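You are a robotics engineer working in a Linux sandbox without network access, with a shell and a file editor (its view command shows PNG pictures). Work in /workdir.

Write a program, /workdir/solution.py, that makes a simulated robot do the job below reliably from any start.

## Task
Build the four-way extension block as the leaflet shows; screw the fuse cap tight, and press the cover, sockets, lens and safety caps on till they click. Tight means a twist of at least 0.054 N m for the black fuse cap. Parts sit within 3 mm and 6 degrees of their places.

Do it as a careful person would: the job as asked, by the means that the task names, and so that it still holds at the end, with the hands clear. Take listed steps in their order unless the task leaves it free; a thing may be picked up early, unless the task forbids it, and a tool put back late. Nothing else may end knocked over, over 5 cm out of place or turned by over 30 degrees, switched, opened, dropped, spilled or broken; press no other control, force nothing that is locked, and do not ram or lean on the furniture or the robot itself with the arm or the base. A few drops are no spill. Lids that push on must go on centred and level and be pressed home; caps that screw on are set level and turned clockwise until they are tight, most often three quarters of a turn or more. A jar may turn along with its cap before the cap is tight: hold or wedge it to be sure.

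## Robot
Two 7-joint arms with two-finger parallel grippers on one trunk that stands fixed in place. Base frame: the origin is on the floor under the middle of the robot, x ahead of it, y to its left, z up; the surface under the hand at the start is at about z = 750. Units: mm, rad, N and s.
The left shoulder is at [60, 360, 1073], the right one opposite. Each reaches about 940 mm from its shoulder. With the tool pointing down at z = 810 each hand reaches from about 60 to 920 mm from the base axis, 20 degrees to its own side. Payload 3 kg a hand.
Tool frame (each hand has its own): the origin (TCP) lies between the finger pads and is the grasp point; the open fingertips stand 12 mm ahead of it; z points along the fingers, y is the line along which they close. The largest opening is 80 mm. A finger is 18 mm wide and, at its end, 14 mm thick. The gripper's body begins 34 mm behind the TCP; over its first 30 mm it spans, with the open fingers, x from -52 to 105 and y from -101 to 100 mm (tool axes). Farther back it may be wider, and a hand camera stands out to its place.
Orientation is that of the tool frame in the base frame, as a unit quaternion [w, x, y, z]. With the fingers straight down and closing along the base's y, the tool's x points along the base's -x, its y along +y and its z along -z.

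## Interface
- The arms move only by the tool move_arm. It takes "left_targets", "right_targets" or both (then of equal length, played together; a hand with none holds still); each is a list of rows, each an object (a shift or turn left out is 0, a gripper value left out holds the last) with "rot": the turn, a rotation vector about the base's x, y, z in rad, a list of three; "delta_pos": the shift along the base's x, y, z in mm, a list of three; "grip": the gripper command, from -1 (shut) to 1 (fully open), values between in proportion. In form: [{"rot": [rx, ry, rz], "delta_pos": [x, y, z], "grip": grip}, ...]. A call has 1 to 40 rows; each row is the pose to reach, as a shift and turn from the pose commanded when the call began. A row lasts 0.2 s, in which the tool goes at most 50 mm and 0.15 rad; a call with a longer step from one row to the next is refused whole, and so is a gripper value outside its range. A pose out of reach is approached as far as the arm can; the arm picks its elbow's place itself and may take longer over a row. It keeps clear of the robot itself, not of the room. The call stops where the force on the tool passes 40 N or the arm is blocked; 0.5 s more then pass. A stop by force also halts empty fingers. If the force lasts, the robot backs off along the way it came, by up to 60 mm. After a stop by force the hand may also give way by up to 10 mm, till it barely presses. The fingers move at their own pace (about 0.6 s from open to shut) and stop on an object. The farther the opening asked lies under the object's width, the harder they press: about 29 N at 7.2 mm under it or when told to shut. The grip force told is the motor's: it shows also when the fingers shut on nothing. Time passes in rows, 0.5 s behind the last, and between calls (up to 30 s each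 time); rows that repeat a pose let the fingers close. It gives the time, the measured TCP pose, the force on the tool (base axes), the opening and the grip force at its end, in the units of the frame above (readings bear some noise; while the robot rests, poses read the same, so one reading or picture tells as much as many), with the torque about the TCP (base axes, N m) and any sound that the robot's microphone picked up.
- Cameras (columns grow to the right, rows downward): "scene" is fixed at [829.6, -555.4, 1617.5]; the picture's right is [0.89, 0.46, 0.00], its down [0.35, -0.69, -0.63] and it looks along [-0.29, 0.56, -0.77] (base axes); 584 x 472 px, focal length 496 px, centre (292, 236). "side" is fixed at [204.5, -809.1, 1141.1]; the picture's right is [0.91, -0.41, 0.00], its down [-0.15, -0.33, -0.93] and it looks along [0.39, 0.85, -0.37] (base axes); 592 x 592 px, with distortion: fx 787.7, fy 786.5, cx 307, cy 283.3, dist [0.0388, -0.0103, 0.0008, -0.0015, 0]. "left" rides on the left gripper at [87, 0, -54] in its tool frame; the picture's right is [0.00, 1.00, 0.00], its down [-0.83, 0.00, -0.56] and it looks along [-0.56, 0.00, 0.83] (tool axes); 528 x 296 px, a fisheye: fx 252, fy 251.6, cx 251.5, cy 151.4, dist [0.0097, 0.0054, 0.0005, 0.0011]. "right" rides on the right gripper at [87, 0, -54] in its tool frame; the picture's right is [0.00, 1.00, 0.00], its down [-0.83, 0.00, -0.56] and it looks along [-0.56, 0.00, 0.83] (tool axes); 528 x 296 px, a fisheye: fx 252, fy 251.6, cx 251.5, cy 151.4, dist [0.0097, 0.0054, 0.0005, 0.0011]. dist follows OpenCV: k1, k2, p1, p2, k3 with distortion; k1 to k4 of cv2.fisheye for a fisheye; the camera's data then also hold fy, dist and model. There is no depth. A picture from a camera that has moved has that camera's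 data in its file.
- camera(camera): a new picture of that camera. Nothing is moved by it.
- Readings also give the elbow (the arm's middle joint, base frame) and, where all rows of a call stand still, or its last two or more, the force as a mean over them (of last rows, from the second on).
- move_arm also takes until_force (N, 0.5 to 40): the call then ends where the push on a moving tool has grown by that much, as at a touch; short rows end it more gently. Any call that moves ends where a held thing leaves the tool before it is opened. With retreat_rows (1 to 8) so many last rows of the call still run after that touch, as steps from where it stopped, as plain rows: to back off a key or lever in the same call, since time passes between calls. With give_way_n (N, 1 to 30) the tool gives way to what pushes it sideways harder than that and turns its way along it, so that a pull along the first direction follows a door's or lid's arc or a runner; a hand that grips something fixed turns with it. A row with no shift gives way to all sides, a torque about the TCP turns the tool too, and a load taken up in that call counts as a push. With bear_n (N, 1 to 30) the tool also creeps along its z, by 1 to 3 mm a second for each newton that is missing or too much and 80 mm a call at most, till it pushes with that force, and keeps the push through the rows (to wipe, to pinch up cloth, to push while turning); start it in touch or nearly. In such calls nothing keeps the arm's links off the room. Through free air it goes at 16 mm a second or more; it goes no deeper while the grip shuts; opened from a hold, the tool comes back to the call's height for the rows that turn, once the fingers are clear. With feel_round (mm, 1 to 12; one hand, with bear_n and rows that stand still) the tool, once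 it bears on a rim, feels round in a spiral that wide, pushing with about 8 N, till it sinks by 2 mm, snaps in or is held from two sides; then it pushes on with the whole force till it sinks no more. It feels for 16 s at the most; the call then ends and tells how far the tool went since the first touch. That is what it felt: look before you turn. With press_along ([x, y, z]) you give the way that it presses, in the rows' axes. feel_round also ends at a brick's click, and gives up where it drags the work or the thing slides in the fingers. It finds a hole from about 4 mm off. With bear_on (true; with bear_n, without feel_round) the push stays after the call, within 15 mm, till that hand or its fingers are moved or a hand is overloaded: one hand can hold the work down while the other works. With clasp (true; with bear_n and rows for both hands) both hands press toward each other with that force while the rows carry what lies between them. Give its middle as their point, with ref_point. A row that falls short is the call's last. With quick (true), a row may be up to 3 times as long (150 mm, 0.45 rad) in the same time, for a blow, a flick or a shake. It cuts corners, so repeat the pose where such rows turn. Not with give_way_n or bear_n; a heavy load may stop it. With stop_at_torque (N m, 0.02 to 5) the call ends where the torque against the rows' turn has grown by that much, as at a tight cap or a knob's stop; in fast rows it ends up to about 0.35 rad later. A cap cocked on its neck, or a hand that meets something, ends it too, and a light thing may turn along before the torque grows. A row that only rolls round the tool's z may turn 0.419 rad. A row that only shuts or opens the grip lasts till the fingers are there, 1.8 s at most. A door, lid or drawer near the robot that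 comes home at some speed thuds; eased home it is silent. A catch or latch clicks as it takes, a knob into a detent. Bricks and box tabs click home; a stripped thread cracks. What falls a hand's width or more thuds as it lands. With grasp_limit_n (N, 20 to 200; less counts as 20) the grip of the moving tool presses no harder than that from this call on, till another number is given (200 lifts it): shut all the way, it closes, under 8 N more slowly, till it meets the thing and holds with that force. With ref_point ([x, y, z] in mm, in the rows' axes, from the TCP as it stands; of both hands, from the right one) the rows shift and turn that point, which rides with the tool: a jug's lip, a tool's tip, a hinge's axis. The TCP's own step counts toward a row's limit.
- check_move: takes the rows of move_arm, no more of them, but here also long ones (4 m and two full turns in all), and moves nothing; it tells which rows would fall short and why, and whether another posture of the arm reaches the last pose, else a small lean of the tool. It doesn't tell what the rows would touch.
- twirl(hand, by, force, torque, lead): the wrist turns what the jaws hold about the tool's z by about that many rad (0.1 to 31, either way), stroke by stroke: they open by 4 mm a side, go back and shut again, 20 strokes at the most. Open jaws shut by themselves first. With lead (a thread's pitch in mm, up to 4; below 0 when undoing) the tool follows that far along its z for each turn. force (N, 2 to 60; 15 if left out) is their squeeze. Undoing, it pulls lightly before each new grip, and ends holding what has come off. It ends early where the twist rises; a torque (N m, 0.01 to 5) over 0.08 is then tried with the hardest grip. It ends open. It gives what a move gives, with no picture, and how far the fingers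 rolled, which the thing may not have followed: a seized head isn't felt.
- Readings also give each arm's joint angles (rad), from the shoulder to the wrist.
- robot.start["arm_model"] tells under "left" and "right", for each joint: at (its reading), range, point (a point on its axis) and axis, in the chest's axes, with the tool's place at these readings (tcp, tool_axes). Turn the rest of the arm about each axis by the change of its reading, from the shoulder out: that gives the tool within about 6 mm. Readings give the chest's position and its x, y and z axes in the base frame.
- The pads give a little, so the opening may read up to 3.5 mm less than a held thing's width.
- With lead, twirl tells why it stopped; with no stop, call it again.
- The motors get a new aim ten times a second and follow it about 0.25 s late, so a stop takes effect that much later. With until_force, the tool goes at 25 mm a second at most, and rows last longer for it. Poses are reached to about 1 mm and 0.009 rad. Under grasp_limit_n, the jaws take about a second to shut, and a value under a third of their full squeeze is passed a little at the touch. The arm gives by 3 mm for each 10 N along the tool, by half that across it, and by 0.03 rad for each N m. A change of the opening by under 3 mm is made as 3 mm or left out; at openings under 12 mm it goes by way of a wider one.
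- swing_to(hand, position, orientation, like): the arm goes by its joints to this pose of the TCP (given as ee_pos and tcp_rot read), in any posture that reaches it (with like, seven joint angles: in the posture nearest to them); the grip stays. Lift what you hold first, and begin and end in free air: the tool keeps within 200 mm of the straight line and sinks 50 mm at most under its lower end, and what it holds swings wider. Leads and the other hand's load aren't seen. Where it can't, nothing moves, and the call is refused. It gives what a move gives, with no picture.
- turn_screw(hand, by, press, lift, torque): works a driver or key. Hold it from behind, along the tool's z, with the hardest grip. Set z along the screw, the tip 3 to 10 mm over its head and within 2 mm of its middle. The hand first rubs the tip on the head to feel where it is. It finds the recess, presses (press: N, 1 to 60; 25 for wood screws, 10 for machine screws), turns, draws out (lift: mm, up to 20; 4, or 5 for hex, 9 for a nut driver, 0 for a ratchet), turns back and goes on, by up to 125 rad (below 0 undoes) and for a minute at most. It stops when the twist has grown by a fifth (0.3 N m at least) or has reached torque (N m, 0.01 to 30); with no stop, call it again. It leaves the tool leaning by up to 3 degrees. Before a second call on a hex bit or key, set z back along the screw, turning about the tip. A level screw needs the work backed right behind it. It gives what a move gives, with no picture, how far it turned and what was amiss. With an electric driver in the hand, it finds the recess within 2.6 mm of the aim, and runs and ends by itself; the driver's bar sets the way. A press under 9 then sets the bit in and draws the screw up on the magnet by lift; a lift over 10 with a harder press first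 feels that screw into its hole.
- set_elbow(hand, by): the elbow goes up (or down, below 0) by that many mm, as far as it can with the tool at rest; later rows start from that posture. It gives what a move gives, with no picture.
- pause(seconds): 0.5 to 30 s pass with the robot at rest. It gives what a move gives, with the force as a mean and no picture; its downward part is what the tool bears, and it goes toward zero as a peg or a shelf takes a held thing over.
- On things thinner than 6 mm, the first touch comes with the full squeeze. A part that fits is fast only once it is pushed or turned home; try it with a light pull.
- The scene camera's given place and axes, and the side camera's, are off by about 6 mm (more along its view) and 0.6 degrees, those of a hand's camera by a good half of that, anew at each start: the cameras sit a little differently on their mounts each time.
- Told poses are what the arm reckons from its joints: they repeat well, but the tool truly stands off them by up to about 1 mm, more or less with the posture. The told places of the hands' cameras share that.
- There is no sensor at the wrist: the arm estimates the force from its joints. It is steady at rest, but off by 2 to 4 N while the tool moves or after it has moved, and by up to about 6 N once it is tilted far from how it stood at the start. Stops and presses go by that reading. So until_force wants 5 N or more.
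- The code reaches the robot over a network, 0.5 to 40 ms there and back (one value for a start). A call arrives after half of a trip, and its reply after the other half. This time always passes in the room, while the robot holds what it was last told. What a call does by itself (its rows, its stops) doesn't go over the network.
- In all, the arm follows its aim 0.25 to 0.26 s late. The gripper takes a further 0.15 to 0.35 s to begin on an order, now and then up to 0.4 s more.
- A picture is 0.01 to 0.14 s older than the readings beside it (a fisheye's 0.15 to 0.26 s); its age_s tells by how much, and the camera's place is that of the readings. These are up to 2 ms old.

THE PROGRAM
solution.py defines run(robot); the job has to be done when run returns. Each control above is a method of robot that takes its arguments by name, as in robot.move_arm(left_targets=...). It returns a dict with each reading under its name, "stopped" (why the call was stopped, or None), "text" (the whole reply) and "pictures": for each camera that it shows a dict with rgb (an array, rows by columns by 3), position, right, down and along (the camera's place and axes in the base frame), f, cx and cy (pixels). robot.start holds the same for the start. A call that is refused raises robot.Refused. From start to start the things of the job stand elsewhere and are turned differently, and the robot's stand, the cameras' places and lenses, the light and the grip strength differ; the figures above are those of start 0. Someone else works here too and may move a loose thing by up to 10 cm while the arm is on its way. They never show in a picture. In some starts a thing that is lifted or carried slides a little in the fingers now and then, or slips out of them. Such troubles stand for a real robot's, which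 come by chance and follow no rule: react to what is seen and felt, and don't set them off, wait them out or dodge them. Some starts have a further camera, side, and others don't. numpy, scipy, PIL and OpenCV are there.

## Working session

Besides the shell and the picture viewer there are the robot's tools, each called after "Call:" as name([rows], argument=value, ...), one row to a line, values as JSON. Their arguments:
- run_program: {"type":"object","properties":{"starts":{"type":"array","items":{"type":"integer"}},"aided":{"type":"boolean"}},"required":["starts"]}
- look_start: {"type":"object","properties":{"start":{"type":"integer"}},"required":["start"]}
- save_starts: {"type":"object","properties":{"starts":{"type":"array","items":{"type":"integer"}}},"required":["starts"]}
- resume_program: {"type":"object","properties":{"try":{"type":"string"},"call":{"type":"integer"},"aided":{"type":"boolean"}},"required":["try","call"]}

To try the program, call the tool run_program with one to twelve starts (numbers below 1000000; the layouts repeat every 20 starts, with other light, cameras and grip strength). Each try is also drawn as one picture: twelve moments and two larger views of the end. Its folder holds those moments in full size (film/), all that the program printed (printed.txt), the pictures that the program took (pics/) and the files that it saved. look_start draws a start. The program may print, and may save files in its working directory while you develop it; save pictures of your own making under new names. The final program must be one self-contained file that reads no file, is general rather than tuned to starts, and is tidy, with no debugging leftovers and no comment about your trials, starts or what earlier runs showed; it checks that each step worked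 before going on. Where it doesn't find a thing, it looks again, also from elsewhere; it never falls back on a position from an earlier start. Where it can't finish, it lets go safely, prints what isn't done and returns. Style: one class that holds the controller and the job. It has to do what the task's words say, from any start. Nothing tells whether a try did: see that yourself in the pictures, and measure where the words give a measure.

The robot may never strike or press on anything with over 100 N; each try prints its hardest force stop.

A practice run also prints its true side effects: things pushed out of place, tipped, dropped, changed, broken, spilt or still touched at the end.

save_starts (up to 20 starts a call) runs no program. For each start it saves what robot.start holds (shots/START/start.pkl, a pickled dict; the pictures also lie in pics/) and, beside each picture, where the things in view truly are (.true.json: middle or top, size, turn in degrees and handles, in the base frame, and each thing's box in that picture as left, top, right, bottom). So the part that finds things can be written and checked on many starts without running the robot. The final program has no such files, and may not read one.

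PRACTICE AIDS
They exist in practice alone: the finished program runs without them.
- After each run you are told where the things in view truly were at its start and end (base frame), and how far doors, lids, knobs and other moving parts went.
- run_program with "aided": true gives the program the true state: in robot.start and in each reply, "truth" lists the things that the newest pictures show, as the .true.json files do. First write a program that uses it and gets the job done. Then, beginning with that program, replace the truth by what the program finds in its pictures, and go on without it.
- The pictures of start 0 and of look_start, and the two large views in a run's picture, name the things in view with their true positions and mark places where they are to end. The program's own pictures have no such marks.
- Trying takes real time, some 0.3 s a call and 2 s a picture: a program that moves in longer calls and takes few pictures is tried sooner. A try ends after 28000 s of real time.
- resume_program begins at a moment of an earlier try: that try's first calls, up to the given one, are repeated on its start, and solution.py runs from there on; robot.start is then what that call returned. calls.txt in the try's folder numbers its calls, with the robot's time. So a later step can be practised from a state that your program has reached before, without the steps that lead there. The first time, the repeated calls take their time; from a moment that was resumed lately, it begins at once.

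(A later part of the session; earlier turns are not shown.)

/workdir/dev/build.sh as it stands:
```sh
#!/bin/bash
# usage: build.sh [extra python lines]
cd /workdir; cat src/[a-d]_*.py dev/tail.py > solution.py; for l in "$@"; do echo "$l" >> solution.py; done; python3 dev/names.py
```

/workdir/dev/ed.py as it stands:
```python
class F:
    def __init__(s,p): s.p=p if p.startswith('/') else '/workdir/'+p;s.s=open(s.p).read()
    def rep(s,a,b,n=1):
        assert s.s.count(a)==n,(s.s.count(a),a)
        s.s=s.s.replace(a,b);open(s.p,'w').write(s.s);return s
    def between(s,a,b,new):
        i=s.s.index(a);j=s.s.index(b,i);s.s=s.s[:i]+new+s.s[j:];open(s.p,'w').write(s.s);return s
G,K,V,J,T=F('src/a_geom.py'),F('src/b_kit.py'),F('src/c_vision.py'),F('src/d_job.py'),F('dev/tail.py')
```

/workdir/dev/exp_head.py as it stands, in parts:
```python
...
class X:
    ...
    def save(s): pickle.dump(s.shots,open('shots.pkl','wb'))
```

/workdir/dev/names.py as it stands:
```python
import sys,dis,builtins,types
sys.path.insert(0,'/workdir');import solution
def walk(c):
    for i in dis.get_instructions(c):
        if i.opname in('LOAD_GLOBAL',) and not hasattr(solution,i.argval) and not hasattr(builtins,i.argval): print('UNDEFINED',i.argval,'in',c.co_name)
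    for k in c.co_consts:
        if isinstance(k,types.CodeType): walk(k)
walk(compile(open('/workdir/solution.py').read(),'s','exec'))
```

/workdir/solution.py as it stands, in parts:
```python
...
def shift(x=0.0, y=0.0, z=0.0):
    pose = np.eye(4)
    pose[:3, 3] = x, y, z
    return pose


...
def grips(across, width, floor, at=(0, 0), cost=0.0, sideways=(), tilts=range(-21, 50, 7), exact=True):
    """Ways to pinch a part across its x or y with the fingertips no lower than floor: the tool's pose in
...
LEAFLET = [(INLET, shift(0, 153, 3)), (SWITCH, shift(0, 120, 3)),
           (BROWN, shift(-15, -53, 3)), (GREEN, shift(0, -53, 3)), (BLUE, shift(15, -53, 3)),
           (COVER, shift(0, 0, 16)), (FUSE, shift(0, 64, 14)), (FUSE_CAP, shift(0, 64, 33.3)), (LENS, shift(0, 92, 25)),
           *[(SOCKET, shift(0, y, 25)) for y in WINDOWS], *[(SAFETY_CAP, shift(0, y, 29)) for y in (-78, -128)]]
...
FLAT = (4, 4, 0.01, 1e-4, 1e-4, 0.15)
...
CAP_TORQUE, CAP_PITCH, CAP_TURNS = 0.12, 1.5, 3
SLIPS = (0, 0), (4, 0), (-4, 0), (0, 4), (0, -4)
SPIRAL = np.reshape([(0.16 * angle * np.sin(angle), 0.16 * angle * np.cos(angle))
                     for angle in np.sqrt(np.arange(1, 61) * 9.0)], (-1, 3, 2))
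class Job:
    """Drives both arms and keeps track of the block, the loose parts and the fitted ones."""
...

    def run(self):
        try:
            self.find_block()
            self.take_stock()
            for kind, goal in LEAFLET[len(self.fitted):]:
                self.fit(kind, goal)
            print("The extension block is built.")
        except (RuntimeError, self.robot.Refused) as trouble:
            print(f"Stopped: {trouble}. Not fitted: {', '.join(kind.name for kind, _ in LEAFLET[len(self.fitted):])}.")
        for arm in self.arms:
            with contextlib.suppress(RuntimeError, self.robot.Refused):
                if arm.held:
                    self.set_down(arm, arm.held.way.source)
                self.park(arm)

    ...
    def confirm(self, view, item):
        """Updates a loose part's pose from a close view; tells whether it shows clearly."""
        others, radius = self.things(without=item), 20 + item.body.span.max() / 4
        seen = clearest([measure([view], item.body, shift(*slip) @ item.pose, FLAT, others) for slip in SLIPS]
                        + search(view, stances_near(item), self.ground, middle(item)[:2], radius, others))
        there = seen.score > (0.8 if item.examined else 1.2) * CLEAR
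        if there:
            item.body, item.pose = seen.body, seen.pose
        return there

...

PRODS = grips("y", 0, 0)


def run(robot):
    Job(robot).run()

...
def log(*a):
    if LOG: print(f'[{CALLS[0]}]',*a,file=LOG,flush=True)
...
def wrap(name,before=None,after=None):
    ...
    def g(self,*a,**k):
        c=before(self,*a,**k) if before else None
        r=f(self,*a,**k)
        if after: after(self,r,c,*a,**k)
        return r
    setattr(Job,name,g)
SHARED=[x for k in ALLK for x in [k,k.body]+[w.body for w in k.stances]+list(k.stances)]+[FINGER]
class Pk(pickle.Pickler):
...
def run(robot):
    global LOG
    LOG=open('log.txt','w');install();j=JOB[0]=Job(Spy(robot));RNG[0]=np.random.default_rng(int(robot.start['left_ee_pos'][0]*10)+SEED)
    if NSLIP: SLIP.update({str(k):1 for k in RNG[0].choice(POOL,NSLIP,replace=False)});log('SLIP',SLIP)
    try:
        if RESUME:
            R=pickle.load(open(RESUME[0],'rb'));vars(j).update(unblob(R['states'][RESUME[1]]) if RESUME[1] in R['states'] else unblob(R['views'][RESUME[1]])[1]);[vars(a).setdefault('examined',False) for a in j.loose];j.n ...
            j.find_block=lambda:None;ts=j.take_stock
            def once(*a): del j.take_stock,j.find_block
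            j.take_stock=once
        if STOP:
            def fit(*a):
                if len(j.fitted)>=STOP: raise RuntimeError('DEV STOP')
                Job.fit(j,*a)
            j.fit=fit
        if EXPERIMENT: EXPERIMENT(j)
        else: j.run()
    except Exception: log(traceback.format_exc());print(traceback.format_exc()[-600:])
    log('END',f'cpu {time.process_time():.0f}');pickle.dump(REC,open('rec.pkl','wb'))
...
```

```bash
cd /workdir/dev && cat > e_.py <<'EOF'
from ed import *
J.rep('''            for kind, goal in LEAFLET[len(self.fitted):]:
                self.fit(kind, goal)
''','''            for kind, goal in LEAFLET:
                self.fit(kind, goal)
''')
J.rep('''    def run(self):
        try:''','''    def run(self):
        """Does the leaflet's steps as far as they work out, and ends with empty hands clear of the block."""
        try:''')
J.rep("        except (RuntimeError, self.robot.Refused) as trouble:","        except Exception as trouble:")
J.rep('''PRODS = grips("y", 0, 0)


''','')
J.rep('''SLIPS = (0, 0), (4, 0), (-4, 0), (0, 4), (0, -4)
''','''OFFSETS = (0, 0), (4, 0), (-4, 0), (0, 4), (0, -4)
PRODS = grips("y", 0, 0)
''')
J.rep('shift(*slip) @ item.pose, FLAT, others) for slip in SLIPS]','shift(*offset) @ item.pose, FLAT, others) for offset in OFFSETS]')
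T.rep('''        if STOP:
            def fit(*a):
                if len(j.fitted)>=STOP: raise RuntimeError('DEV STOP')
                Job.fit(j,*a)
''','''        if STOP or RESUME:
            def fit(*a):
                if STOP and len(j.fitted)>=STOP: raise RuntimeError('DEV STOP')
                if a[1] is LEAFLET[len(j.fitted)][1]: Job.fit(j,*a)
''')
T.rep('''        c=before(self,*a,**k) if before else None
        r=f(self,*a,**k)
''','''        c=before(self,*a,**k) if before else None
        try: r=f(self,*a,**k)
        except Exception as e:
            if not isinstance(e,RuntimeError): log(traceback.format_exc())
            raise
''')
EOF
python3 e_.py && cd .. && cat > dev/final.sh <<'EOF'
#!/bin/bash
cd /workdir; cat src/[a-d]_*.py > solution.py; python3 dev/names.py; awk 'length>120{print FILENAME": "FNR": "length}' solution.py; python3 -c "import solution; print('imports ok')"; wc -l solution.py
EOF
chmod +x dev/final.sh && dev/final.sh && tail -32 solution.py
```

```text
imports ok
1460 solution.py

    def choose(self, kind, goal):
        """The next transfer toward a goal, or None.  Of like parts, one on the block goes first, then the lowest."""
        there = [item for item in self.stock(kind) if self.ground(middle(item)[:2]) > self.block[2, 3]]
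        ways = [self.plan(self.arms, item, goal) for item in there or self.stock(kind)]
        return min((way for way in ways if way.arm), key=lambda way: way.cost + way.item.pose[2, 3] / 10, default=None)

    def fit(self, kind, goal):
        """Does one step of the leaflet."""
        searches = 4
        for _ in range(10):
            first = self.choose(kind, goal)
            while searches and (first is None or self.missing(kind) and searches == 4):
                self.take_stock(kind)
                first, searches = self.choose(kind, goal), searches - 1
            if first is None:
                break
            way = self.take(first, goal)
            if way and way.onward:
                way = self.hand_over(way)
            if way and not way.final:
                self.set_down(way.arm, self.block @ way.target)
            elif way and self.mount(way):
                self.fitted.append((kind, goal))
                return
            if self.missing(kind):
                self.look_for((way or first).arm, kind)
        raise RuntimeError(f"the {kind.name} could not be fitted")


def run(robot):
    Job(robot).run()
```

Call:
run_program(starts=[1007,1013,1014,1016,1005,1017,1018,1019,1003,1008])

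```text
start 1007: the program ran to its end; ended at 995 s after 601 calls; force stops 0; side effects: none; picture: runs/028_start1007/film.png
truly, at the start (base frame, mm): black mains inlet middle [810.0, 376.0, 773.0], turned -125.0 degrees; brown contact rail middle [625.0, 255.0, 778.0], turned -90.0 degrees; green contact rail middle [675.0, 255.0, 778.0], turned -90.0 degrees; blue contact rail middle [725.0, 255.0, 778.0], turned -90.0 degrees; red push switch middle [795.0, 225.0, 779.0], turned -90.0 degrees; cartridge fuse middle [795.0, 170.0, 778.0], turned -90.0 degrees; white extension block cover middle [790.0, -50.0, 769.0], turned -90.0 degrees; black fuse cap middle [800.0, -270.0, 770.0], turned -90.0 degrees; orange pilot lens middle [800.0, -325.0, 777.0], turned -90.0 degrees; grey socket insert middle [534.0, -294.0, 757.0], turned -85.0 degrees; grey socket insert middle [635.0, -355.0, 769.0], turned -90.0 degrees; grey socket insert middle [717.0, -280.0, 769.0], turned -90.0 degrees; grey socket insert middle [717.0, -355.0, 769.0], turned -90.0 degrees; yellow safety cap middle [538.0, -218.0, 762.0], turned 114.0 degrees; yellow safety cap middle [717.0, -430.0, 776.0], turned -90.0 degrees; white extension block base middle [680.0, -50.0, 778.0], turned -90.0 degrees
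truly, at the end (base frame, mm): black mains inlet middle [680.0, 103.0, 776.0], turned -90.0 degrees; brown contact rail middle [666.0, -103.0, 779.0], turned -90.0 degrees; green contact rail middle [681.0, -102.0, 775.0], turned -90.0 degrees; blue contact rail middle [696.0, -103.0, 775.0], turned -90.0 degrees; red push switch middle [680.0, 71.0, 782.0], turned -90.0 degrees; cartridge fuse middle [681.0, 15.0, 792.0], turned -105.0 degrees; white extension block cover middle [681.0, -50.0, 786.0], turned -90.0 degrees; black fuse cap middle [681.0, 14.0, 804.0], turned -60.0 degrees; orange pilot lens middle [681.0, 42.0, 796.0], turned -30.0 degrees; grey socket insert middle [681.0, -178.0, 794.0], turned -90.0 degrees; grey socket insert middle [681.0, -78.0, 794.0], turned -90.0 degrees; grey socket insert middle [681.0, -128.0, 794.0], turned -90.0 degrees; grey socket insert middle [681.0, -28.0, 794.0], turned -90.0 degrees; yellow safety cap middle [681.0, -128.0, 803.0], turned 91.0 degrees; yellow safety cap middle [681.0, -178.0, 803.0], turned -90.0 degrees
truly, parts that move: top left built-in cupboard drawer slides from 0 (shut) to 353 (open) mm: 0 at the start, 0 to 0 on the way, 0 at the end
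The extension block is built.

start 1013: the program ran to its end; ended at 939 s after 568 calls; force stops 0; side effects: none; picture: runs/028_start1013/film.png
truly, at the start (base frame, mm): black mains inlet middle [817.0, 463.0, 773.0], turned 7.0 degrees; brown contact rail middle [625.0, 355.0, 778.0], turned -90.0 degrees; green contact rail middle [675.0, 355.0, 778.0], turned -90.0 degrees; blue contact rail middle [725.0, 355.0, 778.0], turned -90.0 degrees; red push switch middle [774.0, 478.0, 779.0], turned -163.0 degrees; cartridge fuse middle [795.0, 270.0, 778.0], turned -90.0 degrees; white extension block cover middle [790.0, 50.0, 769.0], turned -90.0 degrees; black fuse cap middle [800.0, -170.0, 770.0], turned -90.0 degrees; orange pilot lens middle [800.0, -225.0, 777.0], turned -90.0 degrees; grey socket insert middle [540.0, -164.0, 757.0], turned 15.0 degrees; grey socket insert middle [635.0, -255.0, 769.0], turned -90.0 degrees; grey socket insert middle [717.0, -180.0, 769.0], turned -90.0 degrees; grey socket insert middle [717.0, -255.0, 769.0], turned -90.0 degrees; yellow safety cap middle [538.0, -226.0, 762.0], turned -179.0 degrees; yellow safety cap middle [717.0, -330.0, 776.0], turned -90.0 degrees; white extension block base middle [680.0, 50.0, 778.0], turned -90.0 degrees
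truly, at the end (base frame, mm): black mains inlet middle [680.0, 203.0, 776.0], turned -90.0 degrees; brown contact rail middle [665.0, -3.0, 775.0], turned -90.0 degrees; green contact rail middle [680.0, -3.0, 775.0], turned -90.0 degrees; blue contact rail middle [696.0, -3.0, 775.0], turned -90.0 degrees; red push switch middle [680.0, 170.0, 782.0], turned 90.0 degrees; cartridge fuse middle [680.0, 115.0, 792.0], turned -105.0 degrees; white extension block cover middle [680.0, 50.0, 786.0], turned -90.0 degrees; black fuse cap middle [680.0, 114.0, 804.0], turned -75.0 degrees; orange pilot lens middle [680.0, 142.0, 796.0], turned -44.0 degrees; grey socket insert middle [680.0, -78.0, 794.0], turned 90.0 degrees; grey socket insert middle [680.0, 22.0, 794.0], turned -90.0 degrees; grey socket insert middle [680.0, -28.0, 794.0], turned -90.0 degrees; grey socket insert middle [680.0, 72.0, 794.0], turned -90.0 degrees; yellow safety cap middle [680.0, -78.0, 803.0], turned 90.0 degrees; yellow safety cap middle [680.0, -28.0, 803.0], turned -90.0 degrees
truly, parts that move: top left built-in cupboard drawer slides from 0 (shut) to 353 (open) mm: 0 at the start, 0 to 0 on the way, 0 at the end
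The extension block is built.

start 1014: the program ran to its end; ended at 893 s after 558 calls; force stops 0; side effects: none; picture: runs/028_start1014/film.png
truly, at the start (base frame, mm): black mains inlet middle [724.0, 583.0, 773.0], turned -76.0 degrees; brown contact rail middle [625.0, 455.0, 778.0], turned -90.0 degrees; green contact rail middle [675.0, 455.0, 778.0], turned -90.0 degrees; blue contact rail middle [725.0, 455.0, 778.0], turned -90.0 degrees; red push switch middle [795.0, 425.0, 779.0], turned -90.0 degrees; cartridge fuse middle [795.0, 370.0, 778.0], turned -90.0 degrees; white extension block cover middle [790.0, 150.0, 769.0], turned -90.0 degrees; black fuse cap middle [800.0, -70.0, 770.0], turned -90.0 degrees; orange pilot lens middle [800.0, -125.0, 777.0], turned -90.0 degrees; grey socket insert middle [539.0, -87.0, 757.0], turned -99.0 degrees; grey socket insert middle [528.0, -196.0, 757.0], turned -31.0 degrees; grey socket insert middle [717.0, -80.0, 769.0], turned -90.0 degrees; grey socket insert middle [717.0, -155.0, 769.0], turned -90.0 degrees; yellow safety cap middle [635.0, -230.0, 776.0], turned -90.0 degrees; yellow safety cap middle [717.0, -230.0, 776.0], turned -90.0 degrees; white extension block base middle [680.0, 150.0, 778.0], turned -90.0 degrees
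truly, at the end (base frame, mm): black mains inlet middle [680.0, 303.0, 776.0], turned -90.0 degrees; brown contact rail middle [666.0, 98.0, 775.0], turned -90.0 degrees; green contact rail middle [681.0, 98.0, 775.0], turned -90.0 degrees; blue contact rail middle [696.0, 98.0, 775.0], turned -90.0 degrees; red push switch middle [681.0, 270.0, 782.0], turned 90.0 degrees; cartridge fuse middle [681.0, 215.0, 792.0], turned -105.0 degrees; white extension block cover middle [681.0, 150.0, 786.0], turned -90.0 degrees; black fuse cap middle [681.0, 214.0, 804.0], turned -60.0 degrees; orange pilot lens middle [681.0, 242.0, 796.0], turned -135.0 degrees; grey socket insert middle [681.0, 122.0, 794.0], turned -90.0 degrees; grey socket insert middle [681.0, 22.0, 794.0], turned -90.0 degrees; grey socket insert middle [681.0, 172.0, 794.0], turned -90.0 degrees; grey socket insert middle [681.0, 72.0, 794.0], turned -90.0 degrees; yellow safety cap middle [681.0, 72.0, 803.0], turned -90.0 degrees; yellow safety cap middle [681.0, 22.0, 803.0], turned -90.0 degrees
truly, parts that move: top left built-in cupboard drawer slides from 0 (shut) to 353 (open) mm: 0 at the start, 0 to 0 on the way, 0 at the end
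The extension block is built.

start 1016: the program ran to its end; ended at 902 s after 558 calls; force stops 0; side effects: none; picture: runs/028_start1016/film.png
truly, at the start (base frame, mm): black mains inlet middle [745.0, 490.0, 773.0], turned -90.0 degrees; brown contact rail middle [575.0, 455.0, 778.0], turned -90.0 degrees; green contact rail middle [625.0, 455.0, 778.0], turned -90.0 degrees; blue contact rail middle [675.0, 455.0, 778.0], turned -90.0 degrees; red push switch middle [745.0, 425.0, 779.0], turned -90.0 degrees; cartridge fuse middle [745.0, 370.0, 778.0], turned -90.0 degrees; white extension block cover middle [740.0, 150.0, 769.0], turned -90.0 degrees; black fuse cap middle [750.0, -70.0, 770.0], turned -90.0 degrees; orange pilot lens middle [750.0, -125.0, 777.0], turned -90.0 degrees; grey socket insert middle [494.0, -213.0, 759.0], turned 34.0 degrees; grey socket insert middle [585.0, -155.0, 769.0], turned -90.0 degrees; grey socket insert middle [667.0, -80.0, 769.0], turned -90.0 degrees; grey socket insert middle [667.0, -155.0, 769.0], turned -90.0 degrees; yellow safety cap middle [488.0, -90.0, 762.0], turned -53.0 degrees; yellow safety cap middle [667.0, -230.0, 776.0], turned -90.0 degrees; white extension block base middle [630.0, 150.0, 778.0], turned -90.0 degrees
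truly, at the end (base frame, mm): black mains inlet middle [630.0, 302.0, 776.0], turned -90.0 degrees; brown contact rail middle [616.0, 97.0, 775.0], turned -90.0 degrees; green contact rail middle [630.0, 97.0, 775.0], turned -90.0 degrees; blue contact rail middle [645.0, 97.0, 775.0], turned -90.0 degrees; red push switch middle [630.0, 270.0, 782.0], turned 90.0 degrees; cartridge fuse middle [630.0, 214.0, 792.0], turned -105.0 degrees; white extension block cover middle [630.0, 150.0, 786.0], turned -90.0 degrees; black fuse cap middle [630.0, 214.0, 804.0], turned -75.0 degrees; orange pilot lens middle [630.0, 242.0, 796.0], turned 44.0 degrees; grey socket insert middle [630.0, 172.0, 794.0], turned 90.0 degrees; grey socket insert middle [630.0, 22.0, 794.0], turned -90.0 degrees; grey socket insert middle [630.0, 122.0, 794.0], turned -90.0 degrees; grey socket insert middle [630.0, 72.0, 794.0], turned -90.0 degrees; yellow safety cap middle [630.0, 72.0, 803.0], turned -90.0 degrees; yellow safety cap middle [630.0, 22.0, 803.0], turned -90.0 degrees; white extension block base middle [630.0, 150.0, 778.0], turned -90.0 degrees
truly, parts that move: top left built-in cupboard drawer slides from 0 (shut) to 353 (open) mm: 0 at the start, 0 to 0 on the way, 0 at the end
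The extension block is built.

start 1005: the program ran to its end; ended at 1069 s after 649 calls; force stops 0; side effects: none; picture: runs/028_start1005/film.png
truly, at the start (base frame, mm): black mains inlet middle [588.0, 420.0, 773.0], turned 128.0 degrees; brown contact rail middle [525.0, 305.0, 778.0], turned -90.0 degrees; green contact rail middle [458.0, 56.0, 760.0], turned 95.0 degrees; blue contact rail middle [625.0, 305.0, 778.0], turned -90.0 degrees; red push switch middle [695.0, 275.0, 779.0], turned -90.0 degrees; cartridge fuse middle [695.0, 220.0, 778.0], turned -90.0 degrees; white extension block cover middle [690.0, 0.0, 769.0], turned -90.0 degrees; black fuse cap middle [700.0, -220.0, 770.0], turned -90.0 degrees; orange pilot lens middle [700.0, -275.0, 777.0], turned -90.0 degrees; grey socket insert middle [535.0, -230.0, 769.0], turned -90.0 degrees; grey socket insert middle [446.0, -285.0, 759.0], turned -81.0 degrees; grey socket insert middle [617.0, -230.0, 769.0], turned -90.0 degrees; grey socket insert middle [617.0, -305.0, 769.0], turned -90.0 degrees; yellow safety cap middle [443.0, -338.0, 762.0], turned -95.0 degrees; yellow safety cap middle [617.0, -380.0, 776.0], turned -90.0 degrees; white extension block base middle [580.0, 0.0, 778.0], turned -90.0 degrees
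truly, at the end (base frame, mm): black mains inlet middle [579.0, 153.0, 776.0], turned -90.0 degrees; brown contact rail middle [565.0, -53.0, 775.0], turned -90.0 degrees; green contact rail middle [580.0, -53.0, 775.0], turned 90.0 degrees; blue contact rail middle [595.0, -53.0, 775.0], turned -90.0 degrees; red push switch middle [580.0, 120.0, 782.0], turned -90.0 degrees; cartridge fuse middle [580.0, 64.0, 792.0], turned -101.0 degrees; white extension block cover middle [580.0, 0.0, 786.0], turned -90.0 degrees; black fuse cap middle [580.0, 64.0, 804.0], turned -68.0 degrees; orange pilot lens middle [580.0, 92.0, 796.0], turned -44.0 degrees; grey socket insert middle [580.0, -128.0, 794.0], turned -90.0 degrees; grey socket insert middle [580.0, 22.0, 794.0], turned -90.0 degrees; grey socket insert middle [580.0, -78.0, 794.0], turned -90.0 degrees; grey socket insert middle [580.0, -28.0, 794.0], turned -90.0 degrees; yellow safety cap middle [580.0, -78.0, 803.0], turned -90.0 degrees; yellow safety cap middle [580.0, -128.0, 803.0], turned -90.0 degrees
The extension block is built.

start 1017: the program ran to its end; ended at 814 s after 516 calls; force stops 0; side effects: none; picture: runs/028_start1017/film.png
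truly, at the start (base frame, mm): black mains inlet middle [724.0, 426.0, 773.0], turned -14.0 degrees; brown contact rail middle [525.0, 305.0, 778.0], turned -90.0 degrees; green contact rail middle [575.0, 305.0, 778.0], turned -90.0 degrees; blue contact rail middle [625.0, 305.0, 778.0], turned -90.0 degrees; red push switch middle [695.0, 275.0, 779.0], turned -90.0 degrees; cartridge fuse middle [695.0, 220.0, 778.0], turned -90.0 degrees; white extension block cover middle [690.0, 0.0, 769.0], turned -90.0 degrees; black fuse cap middle [700.0, -220.0, 770.0], turned -90.0 degrees; orange pilot lens middle [700.0, -275.0, 777.0], turned -90.0 degrees; grey socket insert middle [535.0, -230.0, 769.0], turned -90.0 degrees; grey socket insert middle [438.0, -226.0, 757.0], turned -57.0 degrees; grey socket insert middle [617.0, -230.0, 769.0], turned -90.0 degrees; grey socket insert middle [617.0, -305.0, 769.0], turned -90.0 degrees; yellow safety cap middle [453.0, -425.0, 762.0], turned 49.0 degrees; yellow safety cap middle [617.0, -380.0, 776.0], turned -90.0 degrees; white extension block base middle [580.0, 0.0, 778.0], turned -90.0 degrees
truly, at the end (base frame, mm): black mains inlet middle [580.0, 153.0, 776.0], turned -90.0 degrees; brown contact rail middle [566.0, -52.0, 775.0], turned -90.0 degrees; green contact rail middle [580.0, -53.0, 775.0], turned -90.0 degrees; blue contact rail middle [595.0, -52.0, 775.0], turned -90.0 degrees; red push switch middle [580.0, 121.0, 782.0], turned -90.0 degrees; cartridge fuse middle [580.0, 65.0, 792.0], turned -105.0 degrees; white extension block cover middle [580.0, 0.0, 786.0], turned -90.0 degrees; black fuse cap middle [580.0, 64.0, 804.0], turned -60.0 degrees; orange pilot lens middle [580.0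, 92.0, 796.0], turned -44.0 degrees; grey socket insert middle [581.0, -27.0, 795.0], turned -90.0 degrees; grey socket insert middle [580.0, -128.0, 794.0], turned -90.0 degrees; grey socket insert middle [580.0, -78.0, 794.0], turned -90.0 degrees; grey socket insert middle [580.0, 22.0, 794.0], turned -89.0 degrees; yellow safety cap middle [580.0, -78.0, 803.0], turned 90.0 degrees; yellow safety cap middle [580.0, -128.0, 803.0], turned -90.0 degrees
truly, parts that move: top left built-in cupboard drawer slides from 0 (shut) to 353 (open) mm: 0 at the start, 0 to 0 on the way, 0 at the end
The extension block is built.

start 1018: the program ran to its end; ended at 850 s after 524 calls; force stops 0; side effects: none; picture: runs/028_start1018/film.png
truly, at the start (base frame, mm): black mains inlet middle [692.0, 527.0, 773.0], turned -148.0 degrees; brown contact rail middle [525.0, 405.0, 778.0], turned -90.0 degrees; green contact rail middle [575.0, 405.0, 778.0], turned -90.0 degrees; blue contact rail middle [625.0, 405.0, 778.0], turned -90.0 degrees; red push switch middle [695.0, 375.0, 779.0], turned -90.0 degrees; cartridge fuse middle [695.0, 320.0, 778.0], turned -90.0 degrees; white extension block cover middle [690.0, 100.0, 769.0], turned -90.0 degrees; black fuse cap middle [700.0, -120.0, 770.0], turned -90.0 degrees; orange pilot lens middle [700.0, -175.0, 777.0], turned -90.0 degrees; grey socket insert middle [535.0, -130.0, 769.0], turned -90.0 degrees; grey socket insert middle [426.0, -44.0, 757.0], turned 95.0 degrees; grey socket insert middle [617.0, -130.0, 769.0], turned -90.0 degrees; grey socket insert middle [617.0, -205.0, 769.0], turned -90.0 degrees; yellow safety cap middle [427.0, -115.0, 762.0], turned 112.0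 degrees; yellow safety cap middle [617.0, -280.0, 776.0], turned -90.0 degrees; white extension block base middle [580.0, 100.0, 778.0], turned -90.0 degrees
truly, at the end (base frame, mm): black mains inlet middle [580.0, 254.0, 776.0], turned -90.0 degrees; brown contact rail middle [566.0, 47.0, 775.0], turned -90.0 degrees; green contact rail middle [581.0, 48.0, 775.0], turned -90.0 degrees; blue contact rail middle [596.0, 48.0, 775.0], turned -90.0 degrees; red push switch middle [580.0, 220.0, 782.0], turned 90.0 degrees; cartridge fuse middle [581.0, 165.0, 792.0], turned -105.0 degrees; white extension block cover middle [580.0, 100.0, 786.0], turned -90.0 degrees; black fuse cap middle [580.0, 164.0, 804.0], turned -60.0 degrees; orange pilot lens middle [580.0, 192.0, 796.0], turned -44.0 degrees; grey socket insert middle [580.0, 72.0, 794.0], turned -90.0 degrees; grey socket insert middle [580.0, -28.0, 794.0], turned 90.0 degrees; grey socket insert middle [580.0, 122.0, 794.0], turned -90.0 degrees; grey socket insert middle [580.0, 22.0, 794.0], turned -90.0 degrees; yellow safety cap middle [580.0, 22.0, 803.0], turned 90.0 degrees; yellow safety cap middle [580.0, -28.0, 803.0], turned -90.0 degrees; white extension block base middle [580.0, 100.0, 778.0], turned -90.0 degrees
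truly, parts that move: top left built-in cupboard drawer slides from 0 (shut) to 353 (open) mm: 0 at the start, 0 to 0 on the way, 0 at the end
The extension block is built.

start 1019: the program ran to its end; ended at 844 s after 529 calls; force stops 0; side effects: none; picture: runs/028_start1019/film.png
truly, at the start (base frame, mm): black mains inlet middle [656.0, 532.0, 773.0], turned 176.0 degrees; brown contact rail middle [525.0, 405.0, 778.0], turned -90.0 degrees; green contact rail middle [575.0, 405.0, 778.0], turned -90.0 degrees; blue contact rail middle [625.0, 405.0, 778.0], turned -90.0 degrees; red push switch middle [695.0, 375.0, 779.0], turned -90.0 degrees; cartridge fuse middle [695.0, 320.0, 778.0], turned -90.0 degrees; white extension block cover middle [690.0, 100.0, 769.0], turned -90.0 degrees; black fuse cap middle [700.0, -120.0, 770.0], turned -90.0 degrees; orange pilot lens middle [700.0, -175.0, 777.0], turned -90.0 degrees; grey socket insert middle [436.0, -133.0, 757.0], turned -28.0 degrees; grey socket insert middle [535.0, -205.0, 769.0], turned -90.0 degrees; grey socket insert middle [617.0, -130.0, 769.0], turned -90.0 degrees; grey socket insert middle [617.0, -205.0, 769.0], turned -90.0 degrees; yellow safety cap middle [455.0, -233.0, 762.0], turned 143.0 degrees; yellow safety cap middle [617.0, -280.0, 776.0], turned -90.0 degrees; white extension block base middle [580.0, 100.0, 778.0], turned -90.0 degrees
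truly, at the end (base frame, mm): black mains inlet middle [580.0, 253.0, 776.0], turned -90.0 degrees; brown contact rail middle [566.0, 47.0, 775.0], turned -90.0 degrees; green contact rail middle [580.0, 47.0, 775.0], turned -90.0 degrees; blue contact rail middle [596.0, 47.0, 775.0], turned -90.0 degrees; red push switch middle [580.0, 220.0, 782.0], turned 90.0 degrees; cartridge fuse middle [580.0, 164.0, 792.0], turned -99.0 degrees; white extension block cover middle [580.0, 100.0, 786.0], turned -90.0 degrees; black fuse cap middle [580.0, 164.0, 804.0], turned -60.0 degrees; orange pilot lens middle [580.0, 192.0, 796.0], turned -44.0 degrees; grey socket insert middle [581.0, -28.0, 794.0], turned 90.0 degrees; grey socket insert middle [580.0, 72.0, 794.0], turned -90.0 degrees; grey socket insert middle [581.0, 22.0, 794.0], turned -90.0 degrees; grey socket insert middle [580.0, 122.0, 794.0], turned -90.0 degrees; yellow safety cap middle [581.0, 22.0, 803.0], turned 90.0 degrees; yellow safety cap middle [581.0, -28.0, 803.0], turned -90.0 degrees; white extension block base middle [580.0, 100.0, 778.0], turned -90.0 degrees
truly, parts that move: top left built-in cupboard drawer slides from 0 (shut) to 353 (open) mm: 0 at the start, 0 to 0 on the way, 0 at the end
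The extension block is built.

start 1003: the program ran to its end; ended at 1073 s after 673 calls; force stops 0; side effects: none; picture: runs/028_start1003/film.png
truly, at the start (base frame, mm): black mains inlet middle [853.0, 429.0, 773.0], turned 9.0 degrees; brown contact rail middle [675.0, 305.0, 778.0], turned -90.0 degrees; green contact rail middle [725.0, 305.0, 778.0], turned -90.0 degrees; blue contact rail middle [775.0, 305.0, 778.0], turned -90.0 degrees; red push switch middle [782.0, 431.0, 779.0], turned -20.0 degrees; cartridge fuse middle [845.0, 220.0, 778.0], turned -90.0 degrees; white extension block cover middle [840.0, 0.0, 769.0], turned -90.0 degrees; black fuse cap middle [850.0, -220.0, 770.0], turned -90.0 degrees; orange pilot lens middle [850.0, -275.0, 777.0], turned -90.0 degrees; grey socket insert middle [583.0, -298.0, 757.0], turned -117.0 degrees; grey socket insert middle [685.0, -305.0, 769.0], turned -90.0 degrees; grey socket insert middle [767.0, -230.0, 769.0], turned -90.0 degrees; grey socket insert middle [767.0, -305.0, 769.0], turned -90.0 degrees; yellow safety cap middle [588.0, -176.0, 762.0], turned 18.0 degrees; yellow safety cap middle [767.0, -380.0, 776.0], turned -90.0 degrees; white extension block base middle [730.0, 0.0, 778.0], turned -90.0 degrees
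truly, at the end (base frame, mm): black mains inlet middle [731.0, 153.0, 776.0], turned -90.0 degrees; brown contact rail middle [716.0, -53.0, 775.0], turned -90.0 degrees; green contact rail middle [731.0, -53.0, 775.0], turned -90.0 degrees; blue contact rail middle [746.0, -52.0, 775.0], turned -90.0 degrees; red push switch middle [731.0, 121.0, 782.0], turned -90.0 degrees; cartridge fuse middle [731.0, 65.0, 792.0], turned -105.0 degrees; white extension block cover middle [731.0, 0.0, 786.0], turned -90.0 degrees; black fuse cap middle [731.0, 64.0, 804.0], turned -90.0 degrees; orange pilot lens middle [731.0, 92.0, 796.0], turned -30.0 degrees; grey socket insert middle [731.0, -128.0, 794.0], turned -90.0 degrees; grey socket insert middle [731.0, -28.0, 794.0], turned -90.0 degrees; grey socket insert middle [731.0, -78.0, 794.0], turned -90.0 degrees; grey socket insert middle [731.0, 22.0, 794.0], turned -90.0 degrees; yellow safety cap middle [731.0, -78.0, 803.0], turned -90.0 degrees; yellow safety cap middle [731.0, -128.0, 803.0], turned -90.0 degrees
truly, parts that move: top left built-in cupboard drawer slides from 0 (shut) to 353 (open) mm: 0 at the start, 0 to 0 on the way, 0 at the end
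The extension block is built.

start 1008: the program ran to its end; ended at 1291 s after 751 calls; force stops 0; side effects: none; picture: runs/028_start1008/film.png
truly, at the start (base frame, mm): black mains inlet middle [836.0, 585.0, 773.0], turned -138.0 degrees; brown contact rail middle [675.0, 455.0, 778.0], turned -90.0 degrees; green contact rail middle [725.0, 455.0, 778.0], turned -90.0 degrees; blue contact rail middle [775.0, 455.0, 778.0], turned -90.0 degrees; red push switch middle [845.0, 425.0, 779.0], turned -90.0 degrees; cartridge fuse middle [845.0, 370.0, 778.0], turned -90.0 degrees; white extension block cover middle [840.0, 150.0, 769.0], turned -90.0 degrees; black fuse cap middle [850.0, -70.0, 770.0], turned -90.0 degrees; orange pilot lens middle [850.0, -125.0, 777.0], turned -90.0 degrees; grey socket insert middle [596.0, -8.0, 759.0], turned -101.0 degrees; grey socket insert middle [685.0, -155.0, 769.0], turned -90.0 degrees; grey socket insert middle [767.0, -80.0, 769.0], turned -90.0 degrees; grey socket insert middle [767.0, -155.0, 769.0], turned -90.0 degrees; yellow safety cap middle [584.0, -230.0, 762.0], turned -153.0 degrees; yellow safety cap middle [767.0, -230.0, 776.0], turned -90.0 degrees; white extension block base middle [730.0, 150.0, 778.0], turned -90.0 degrees
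truly, at the end (base frame, mm): black mains inlet middle [730.0, 303.0, 776.0], turned -90.0 degrees; brown contact rail middle [715.0, 97.0, 775.0], turned -90.0 degrees; green contact rail middle [730.0, 97.0, 775.0], turned -90.0 degrees; blue contact rail middle [746.0, 97.0, 775.0], turned -90.0 degrees; red push switch middle [730.0, 270.0, 782.0], turned 90.0 degrees; cartridge fuse middle [730.0, 214.0, 792.0], turned -105.0 degrees; white extension block cover middle [730.0, 150.0, 786.0], turned -90.0 degrees; black fuse cap middle [730.0, 214.0, 804.0], turned 139.0 degrees; orange pilot lens middle [730.0, 242.0, 796.0], turned 141.0 degrees; grey socket insert middle [731.0, 122.0, 794.0], turned -90.0 degrees; grey socket insert middle [731.0, 22.0, 794.0], turned -90.0 degrees; grey socket insert middle [730.0, 172.0, 794.0], turned -90.0 degrees; grey socket insert middle [731.0, 72.0, 794.0], turned -90.0 degrees; yellow safety cap middle [731.0, 22.0, 803.0], turned -90.0 degrees; yellow safety cap middle [731.0, 72.0, 803.0], turned -90.0 degrees
truly, parts that move: top left built-in cupboard drawer slides from 0 (shut) to 353 (open) mm: 0 at the start, 0 to 0 on the way, 0 at the end
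The extension block is built.
```

```bash
cd /workdir && ls runs/028_start1007 && ls runs/028_start1007/pics | grep png | tr '\n' ' ' | cut -c1-1500; echo; sed -n 140,175p runs/028_start1007/calls.txt | cut -c1-200
```

```text
calls.txt
film
film.png
pics
printed.txt
solution.py
000_left.png 000_right.png 000_scene.png 000_side.png 008_left.png 017_right.png 026_left.png 030_left.png 033_left.png 041_left.png 048_left.png 057_right.png 060_right.png 064_right.png 072_right.png 079_right.png 087_right.png 090_right.png 095_right.png 099_right.png 108_left.png 111_left.png 114_left.png 119_left.png 125_left.png 130_left.png 139_left.png 143_left.png 151_left.png 154_left.png 157_left.png 167_left.png 172_left.png 179_left.png 182_left.png 186_left.png 197_left.png 201_left.png 208_left.png 212_left.png 215_left.png 224_left.png 228_left.png 232_left.png 240_left.png 244_left.png 251_left.png 256_left.png 259_left.png 270_left.png 274_left.png 284_left.png 288_left.png 291_left.png 301_left.png 306_left.png 313_left.png 321_right.png 326_right.png 334_right.png 338_right.png 368_right.png 376_right.png 385_left.png 388_left.png 396_left.png 400_left.png 407_left.png 416_right.png 419_right.png 427_right.png 431_right.png 446_right.png 452_right.png 455_right.png 466_right.png 470_right.png 479_right.png 483_right.png 486_right.png 495_right.png 500_right.png 511_right.png 514_right.png 517_right.png 526_right.png 531_right.png 539_right.png 542_right.png 545_right.png 555_right.png 559_right.png 568_right.png 571_right.png 574_right.png 583_right.png 587_right.png 596_right.png 599_right.png 602_right.png 610_right.png 614_right.png 622_right.png 625_right.png 629_right.png 637_right.png 641_right.png 649_right.png 

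140 235.2 s move_arm
141 236.2 s pause
142 236.3 s camera
143 238.0 s move_arm
144 238.8 s move_arm
145 239.8 s pause
146 239.9 s camera
147 241.4 s move_arm
148 243.7 s move_arm
149 244.5 s move_arm
150 245.4 s move_arm
151 246.6 s move_arm
152 247.6 s pause
153 247.6 s camera
154 251.2 s move_arm
155 252.3 s pause
156 252.3 s camera
157 257.4 s move_arm
158 258.4 s pause
159 258.5 s camera
160 261.5 s move_arm
161 262.2 s move_arm
162 264.0 s move_arm
163 265.1 s move_arm
164 266.1 s move_arm
165 268.7 s move_arm
166 269.6 s move_arm
167 270.4 s move_arm
168 271.4 s pause
169 271.4 s camera
170 273.9 s move_arm
171 274.8 s move_arm
172 275.9 s pause
173 275.9 s camera
174 278.4 s move_arm
175 280.6 s move_arm
```

```bash
cd /workdir && sed -n 174,300p runs/028_start1007/calls.txt | awk '{printf "%s:%s:%s ", $1,$2,substr($4,1,1)}'; echo; python3 - <<'EOF'
from PIL import Image, ImageDraw
N=[167,172,179,182,186,197,201,208,224,232,240,244]
N=[179,182,186,197,201,208,224,228,232,240,244,251]
W=Image.new('RGB',(528*3,296*4))
for i,n in enumerate(N):
    im=Image.open(f'runs/028_start1007/pics/{n:03d}_left.png').convert('RGB');ImageDraw.Draw(im).text((5,5),str(n),fill='red');W.paste(im,(528*(i%3),296*(i//3)))
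W.save('tmp/m.png')
EOF
```

```text
174:278.4:m 175:280.6:m 176:281.4:m 177:282.6:m 178:283.7:m 179:284.7:p 180:284.8:c 181:289.9:m 182:290.9:p 183:290.9:c 184:295.8:m 185:296.8:p 186:296.8:c 187:299.7:m 188:300.4:m 189:302.2:m 190:303.3:m 191:304.3:m 192:305.4:m 193:306.5:p 194:306.5:c 195:309.9:m 196:311.3:m 197:312.3:p 198:312.4:c 199:315.0:m 200:316.4:m 201:317.4:p 202:317.4:c 203:327.2:m 204:329.9:m 205:330.8:s 206:332.1:m 207:333.1:s 208:334.1:p 209:334.2:c 210:336.9:m 211:338.9:m 212:340.0:p 213:340.0:c 214:342.7:m 215:343.7:s 216:345.6:m 217:346.9:s 218:347.9:p 219:347.9:c 220:377.0:m 221:378.7:m 222:379.8:p 223:379.8:c 224:384.4:m 225:385.4:p 226:385.4:c 227:388.3:m 228:389.1:m 229:390.8:m 230:392.0:m 231:392.9:m 232:395.5:m 233:396.4:m 234:397.2:m 235:398.2:p 236:398.3:c 237:400.4:m 238:401.3:m 239:402.4:p 240:402.4:c 241:404.4:m 242:406.7:m 243:407.8:m 244:408.9:m 245:410.6:m 246:411.4:m 247:412.8:m 248:414.0:m 249:415.0:p 250:415.0:c 251:419.9:m 252:420.9:p 253:421.0:c 254:425.4:m 255:426.4:p 256:426.5:c 257:429.2:m 258:430.0:m 259:431.7:m 260:432.7:m 261:433.8:m 262:436.4:m 263:437.1:m 264:437.9:m 265:438.9:p 266:439.0:c 267:441.4:m 268:442.3:m 269:443.4:p 270:443.4:c 271:445.2:m 272:448.1:m 273:448.8:m 274:449.9:m 275:451.1:m 276:452.1:p 277:452.2:c 278:454.3:m 279:458.0:s 280:460.6:m 281:461.8:s 282:463.6:m 283:464.6:s 284:465.6:p 285:465.6:c 286:472.4:m 287:473.6:s 288:474.6:p 289:474.7:c 290:477.0:m 291:477.7:m 292:479.5:m 293:481.1:m 294:482.1:m 295:483.8:m 296:484.9:p 297:484.9:c 298:486.8:m 299:487.7:m 300:488.8:p 
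```

View /workdir/tmp/m.png

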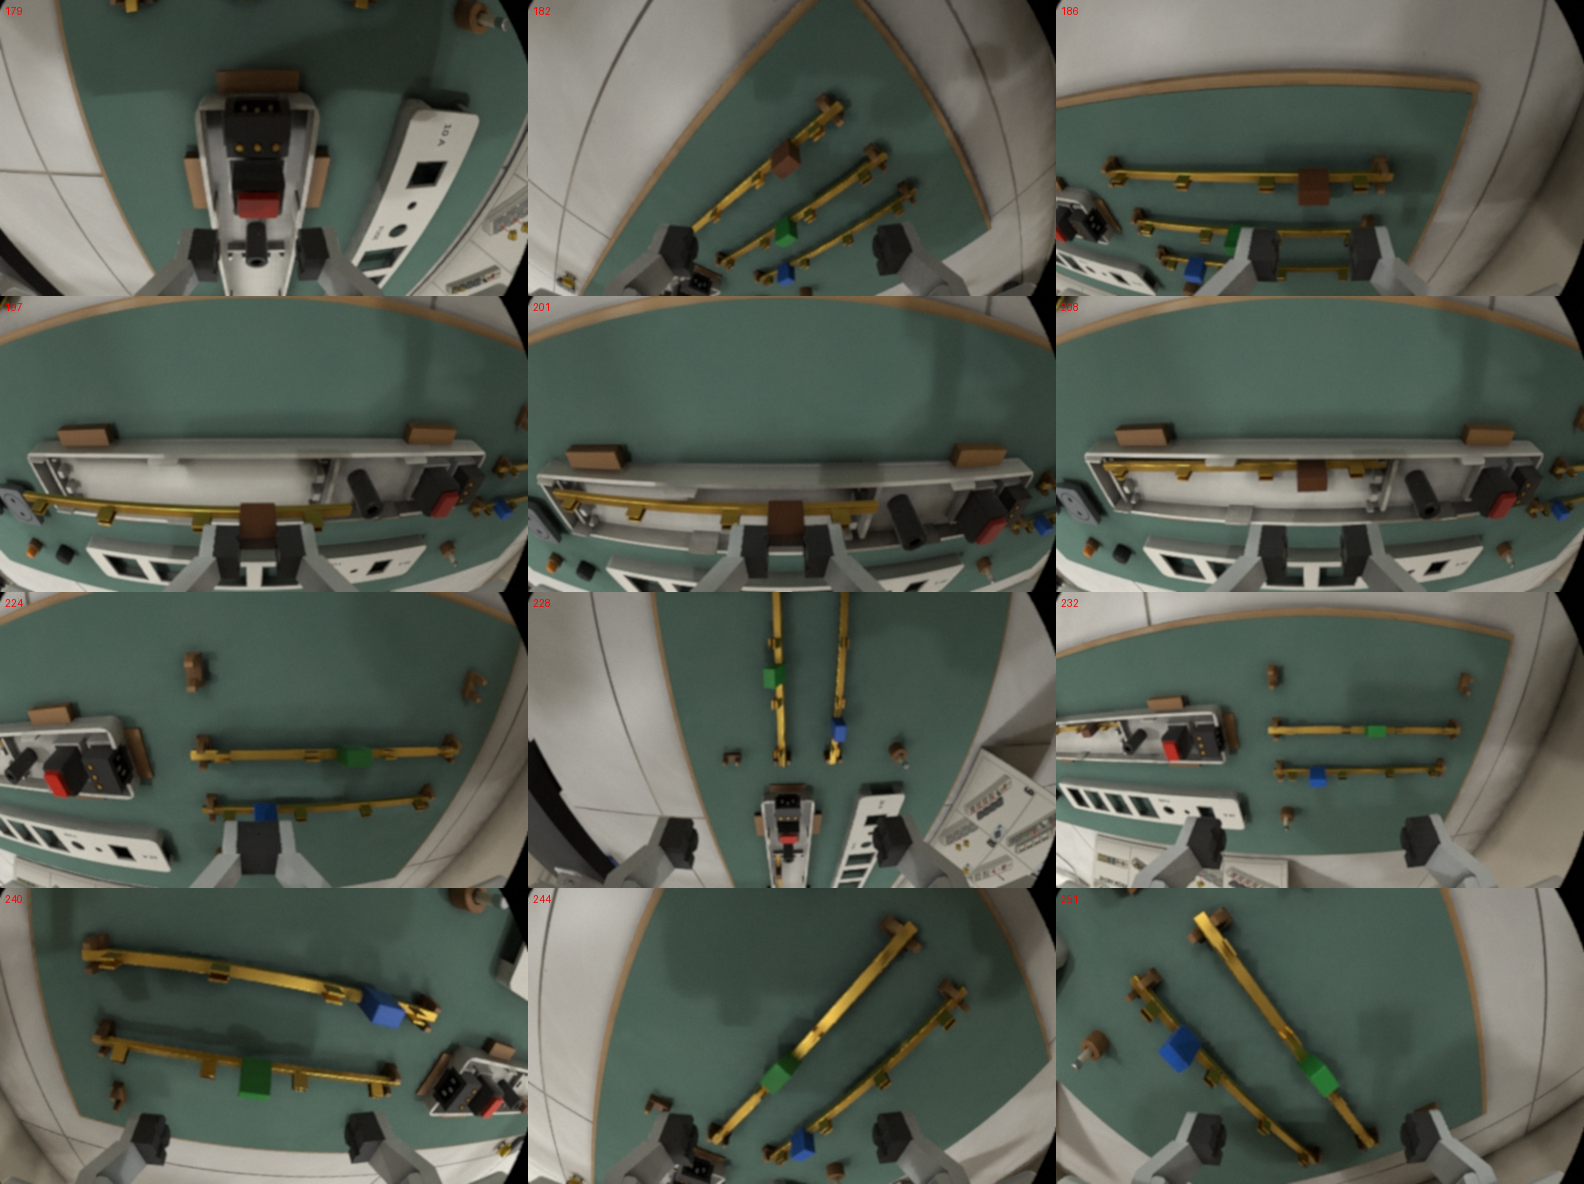

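```bash
cd /workdir && python3 - <<'EOF'
from PIL import Image, ImageDraw
import glob
N=[208,274,284,313]
W=Image.new('RGB',(528*3,130*3*len(N)))
for i,n in enumerate(N):
    im=Image.open(glob.glob(f'runs/028_start1007/pics/{n:03d}_*.png')[0]).convert('RGB').crop((0,120,528,250)).resize((528*3,390),Image.LANCZOS);ImageDraw.Draw(im).text((5,5),str(n),fill='red');W.paste(im,(0,390*i))
W.save('tmp/m.png')
EOF
dev/build.sh
```

```text
(no output)
```

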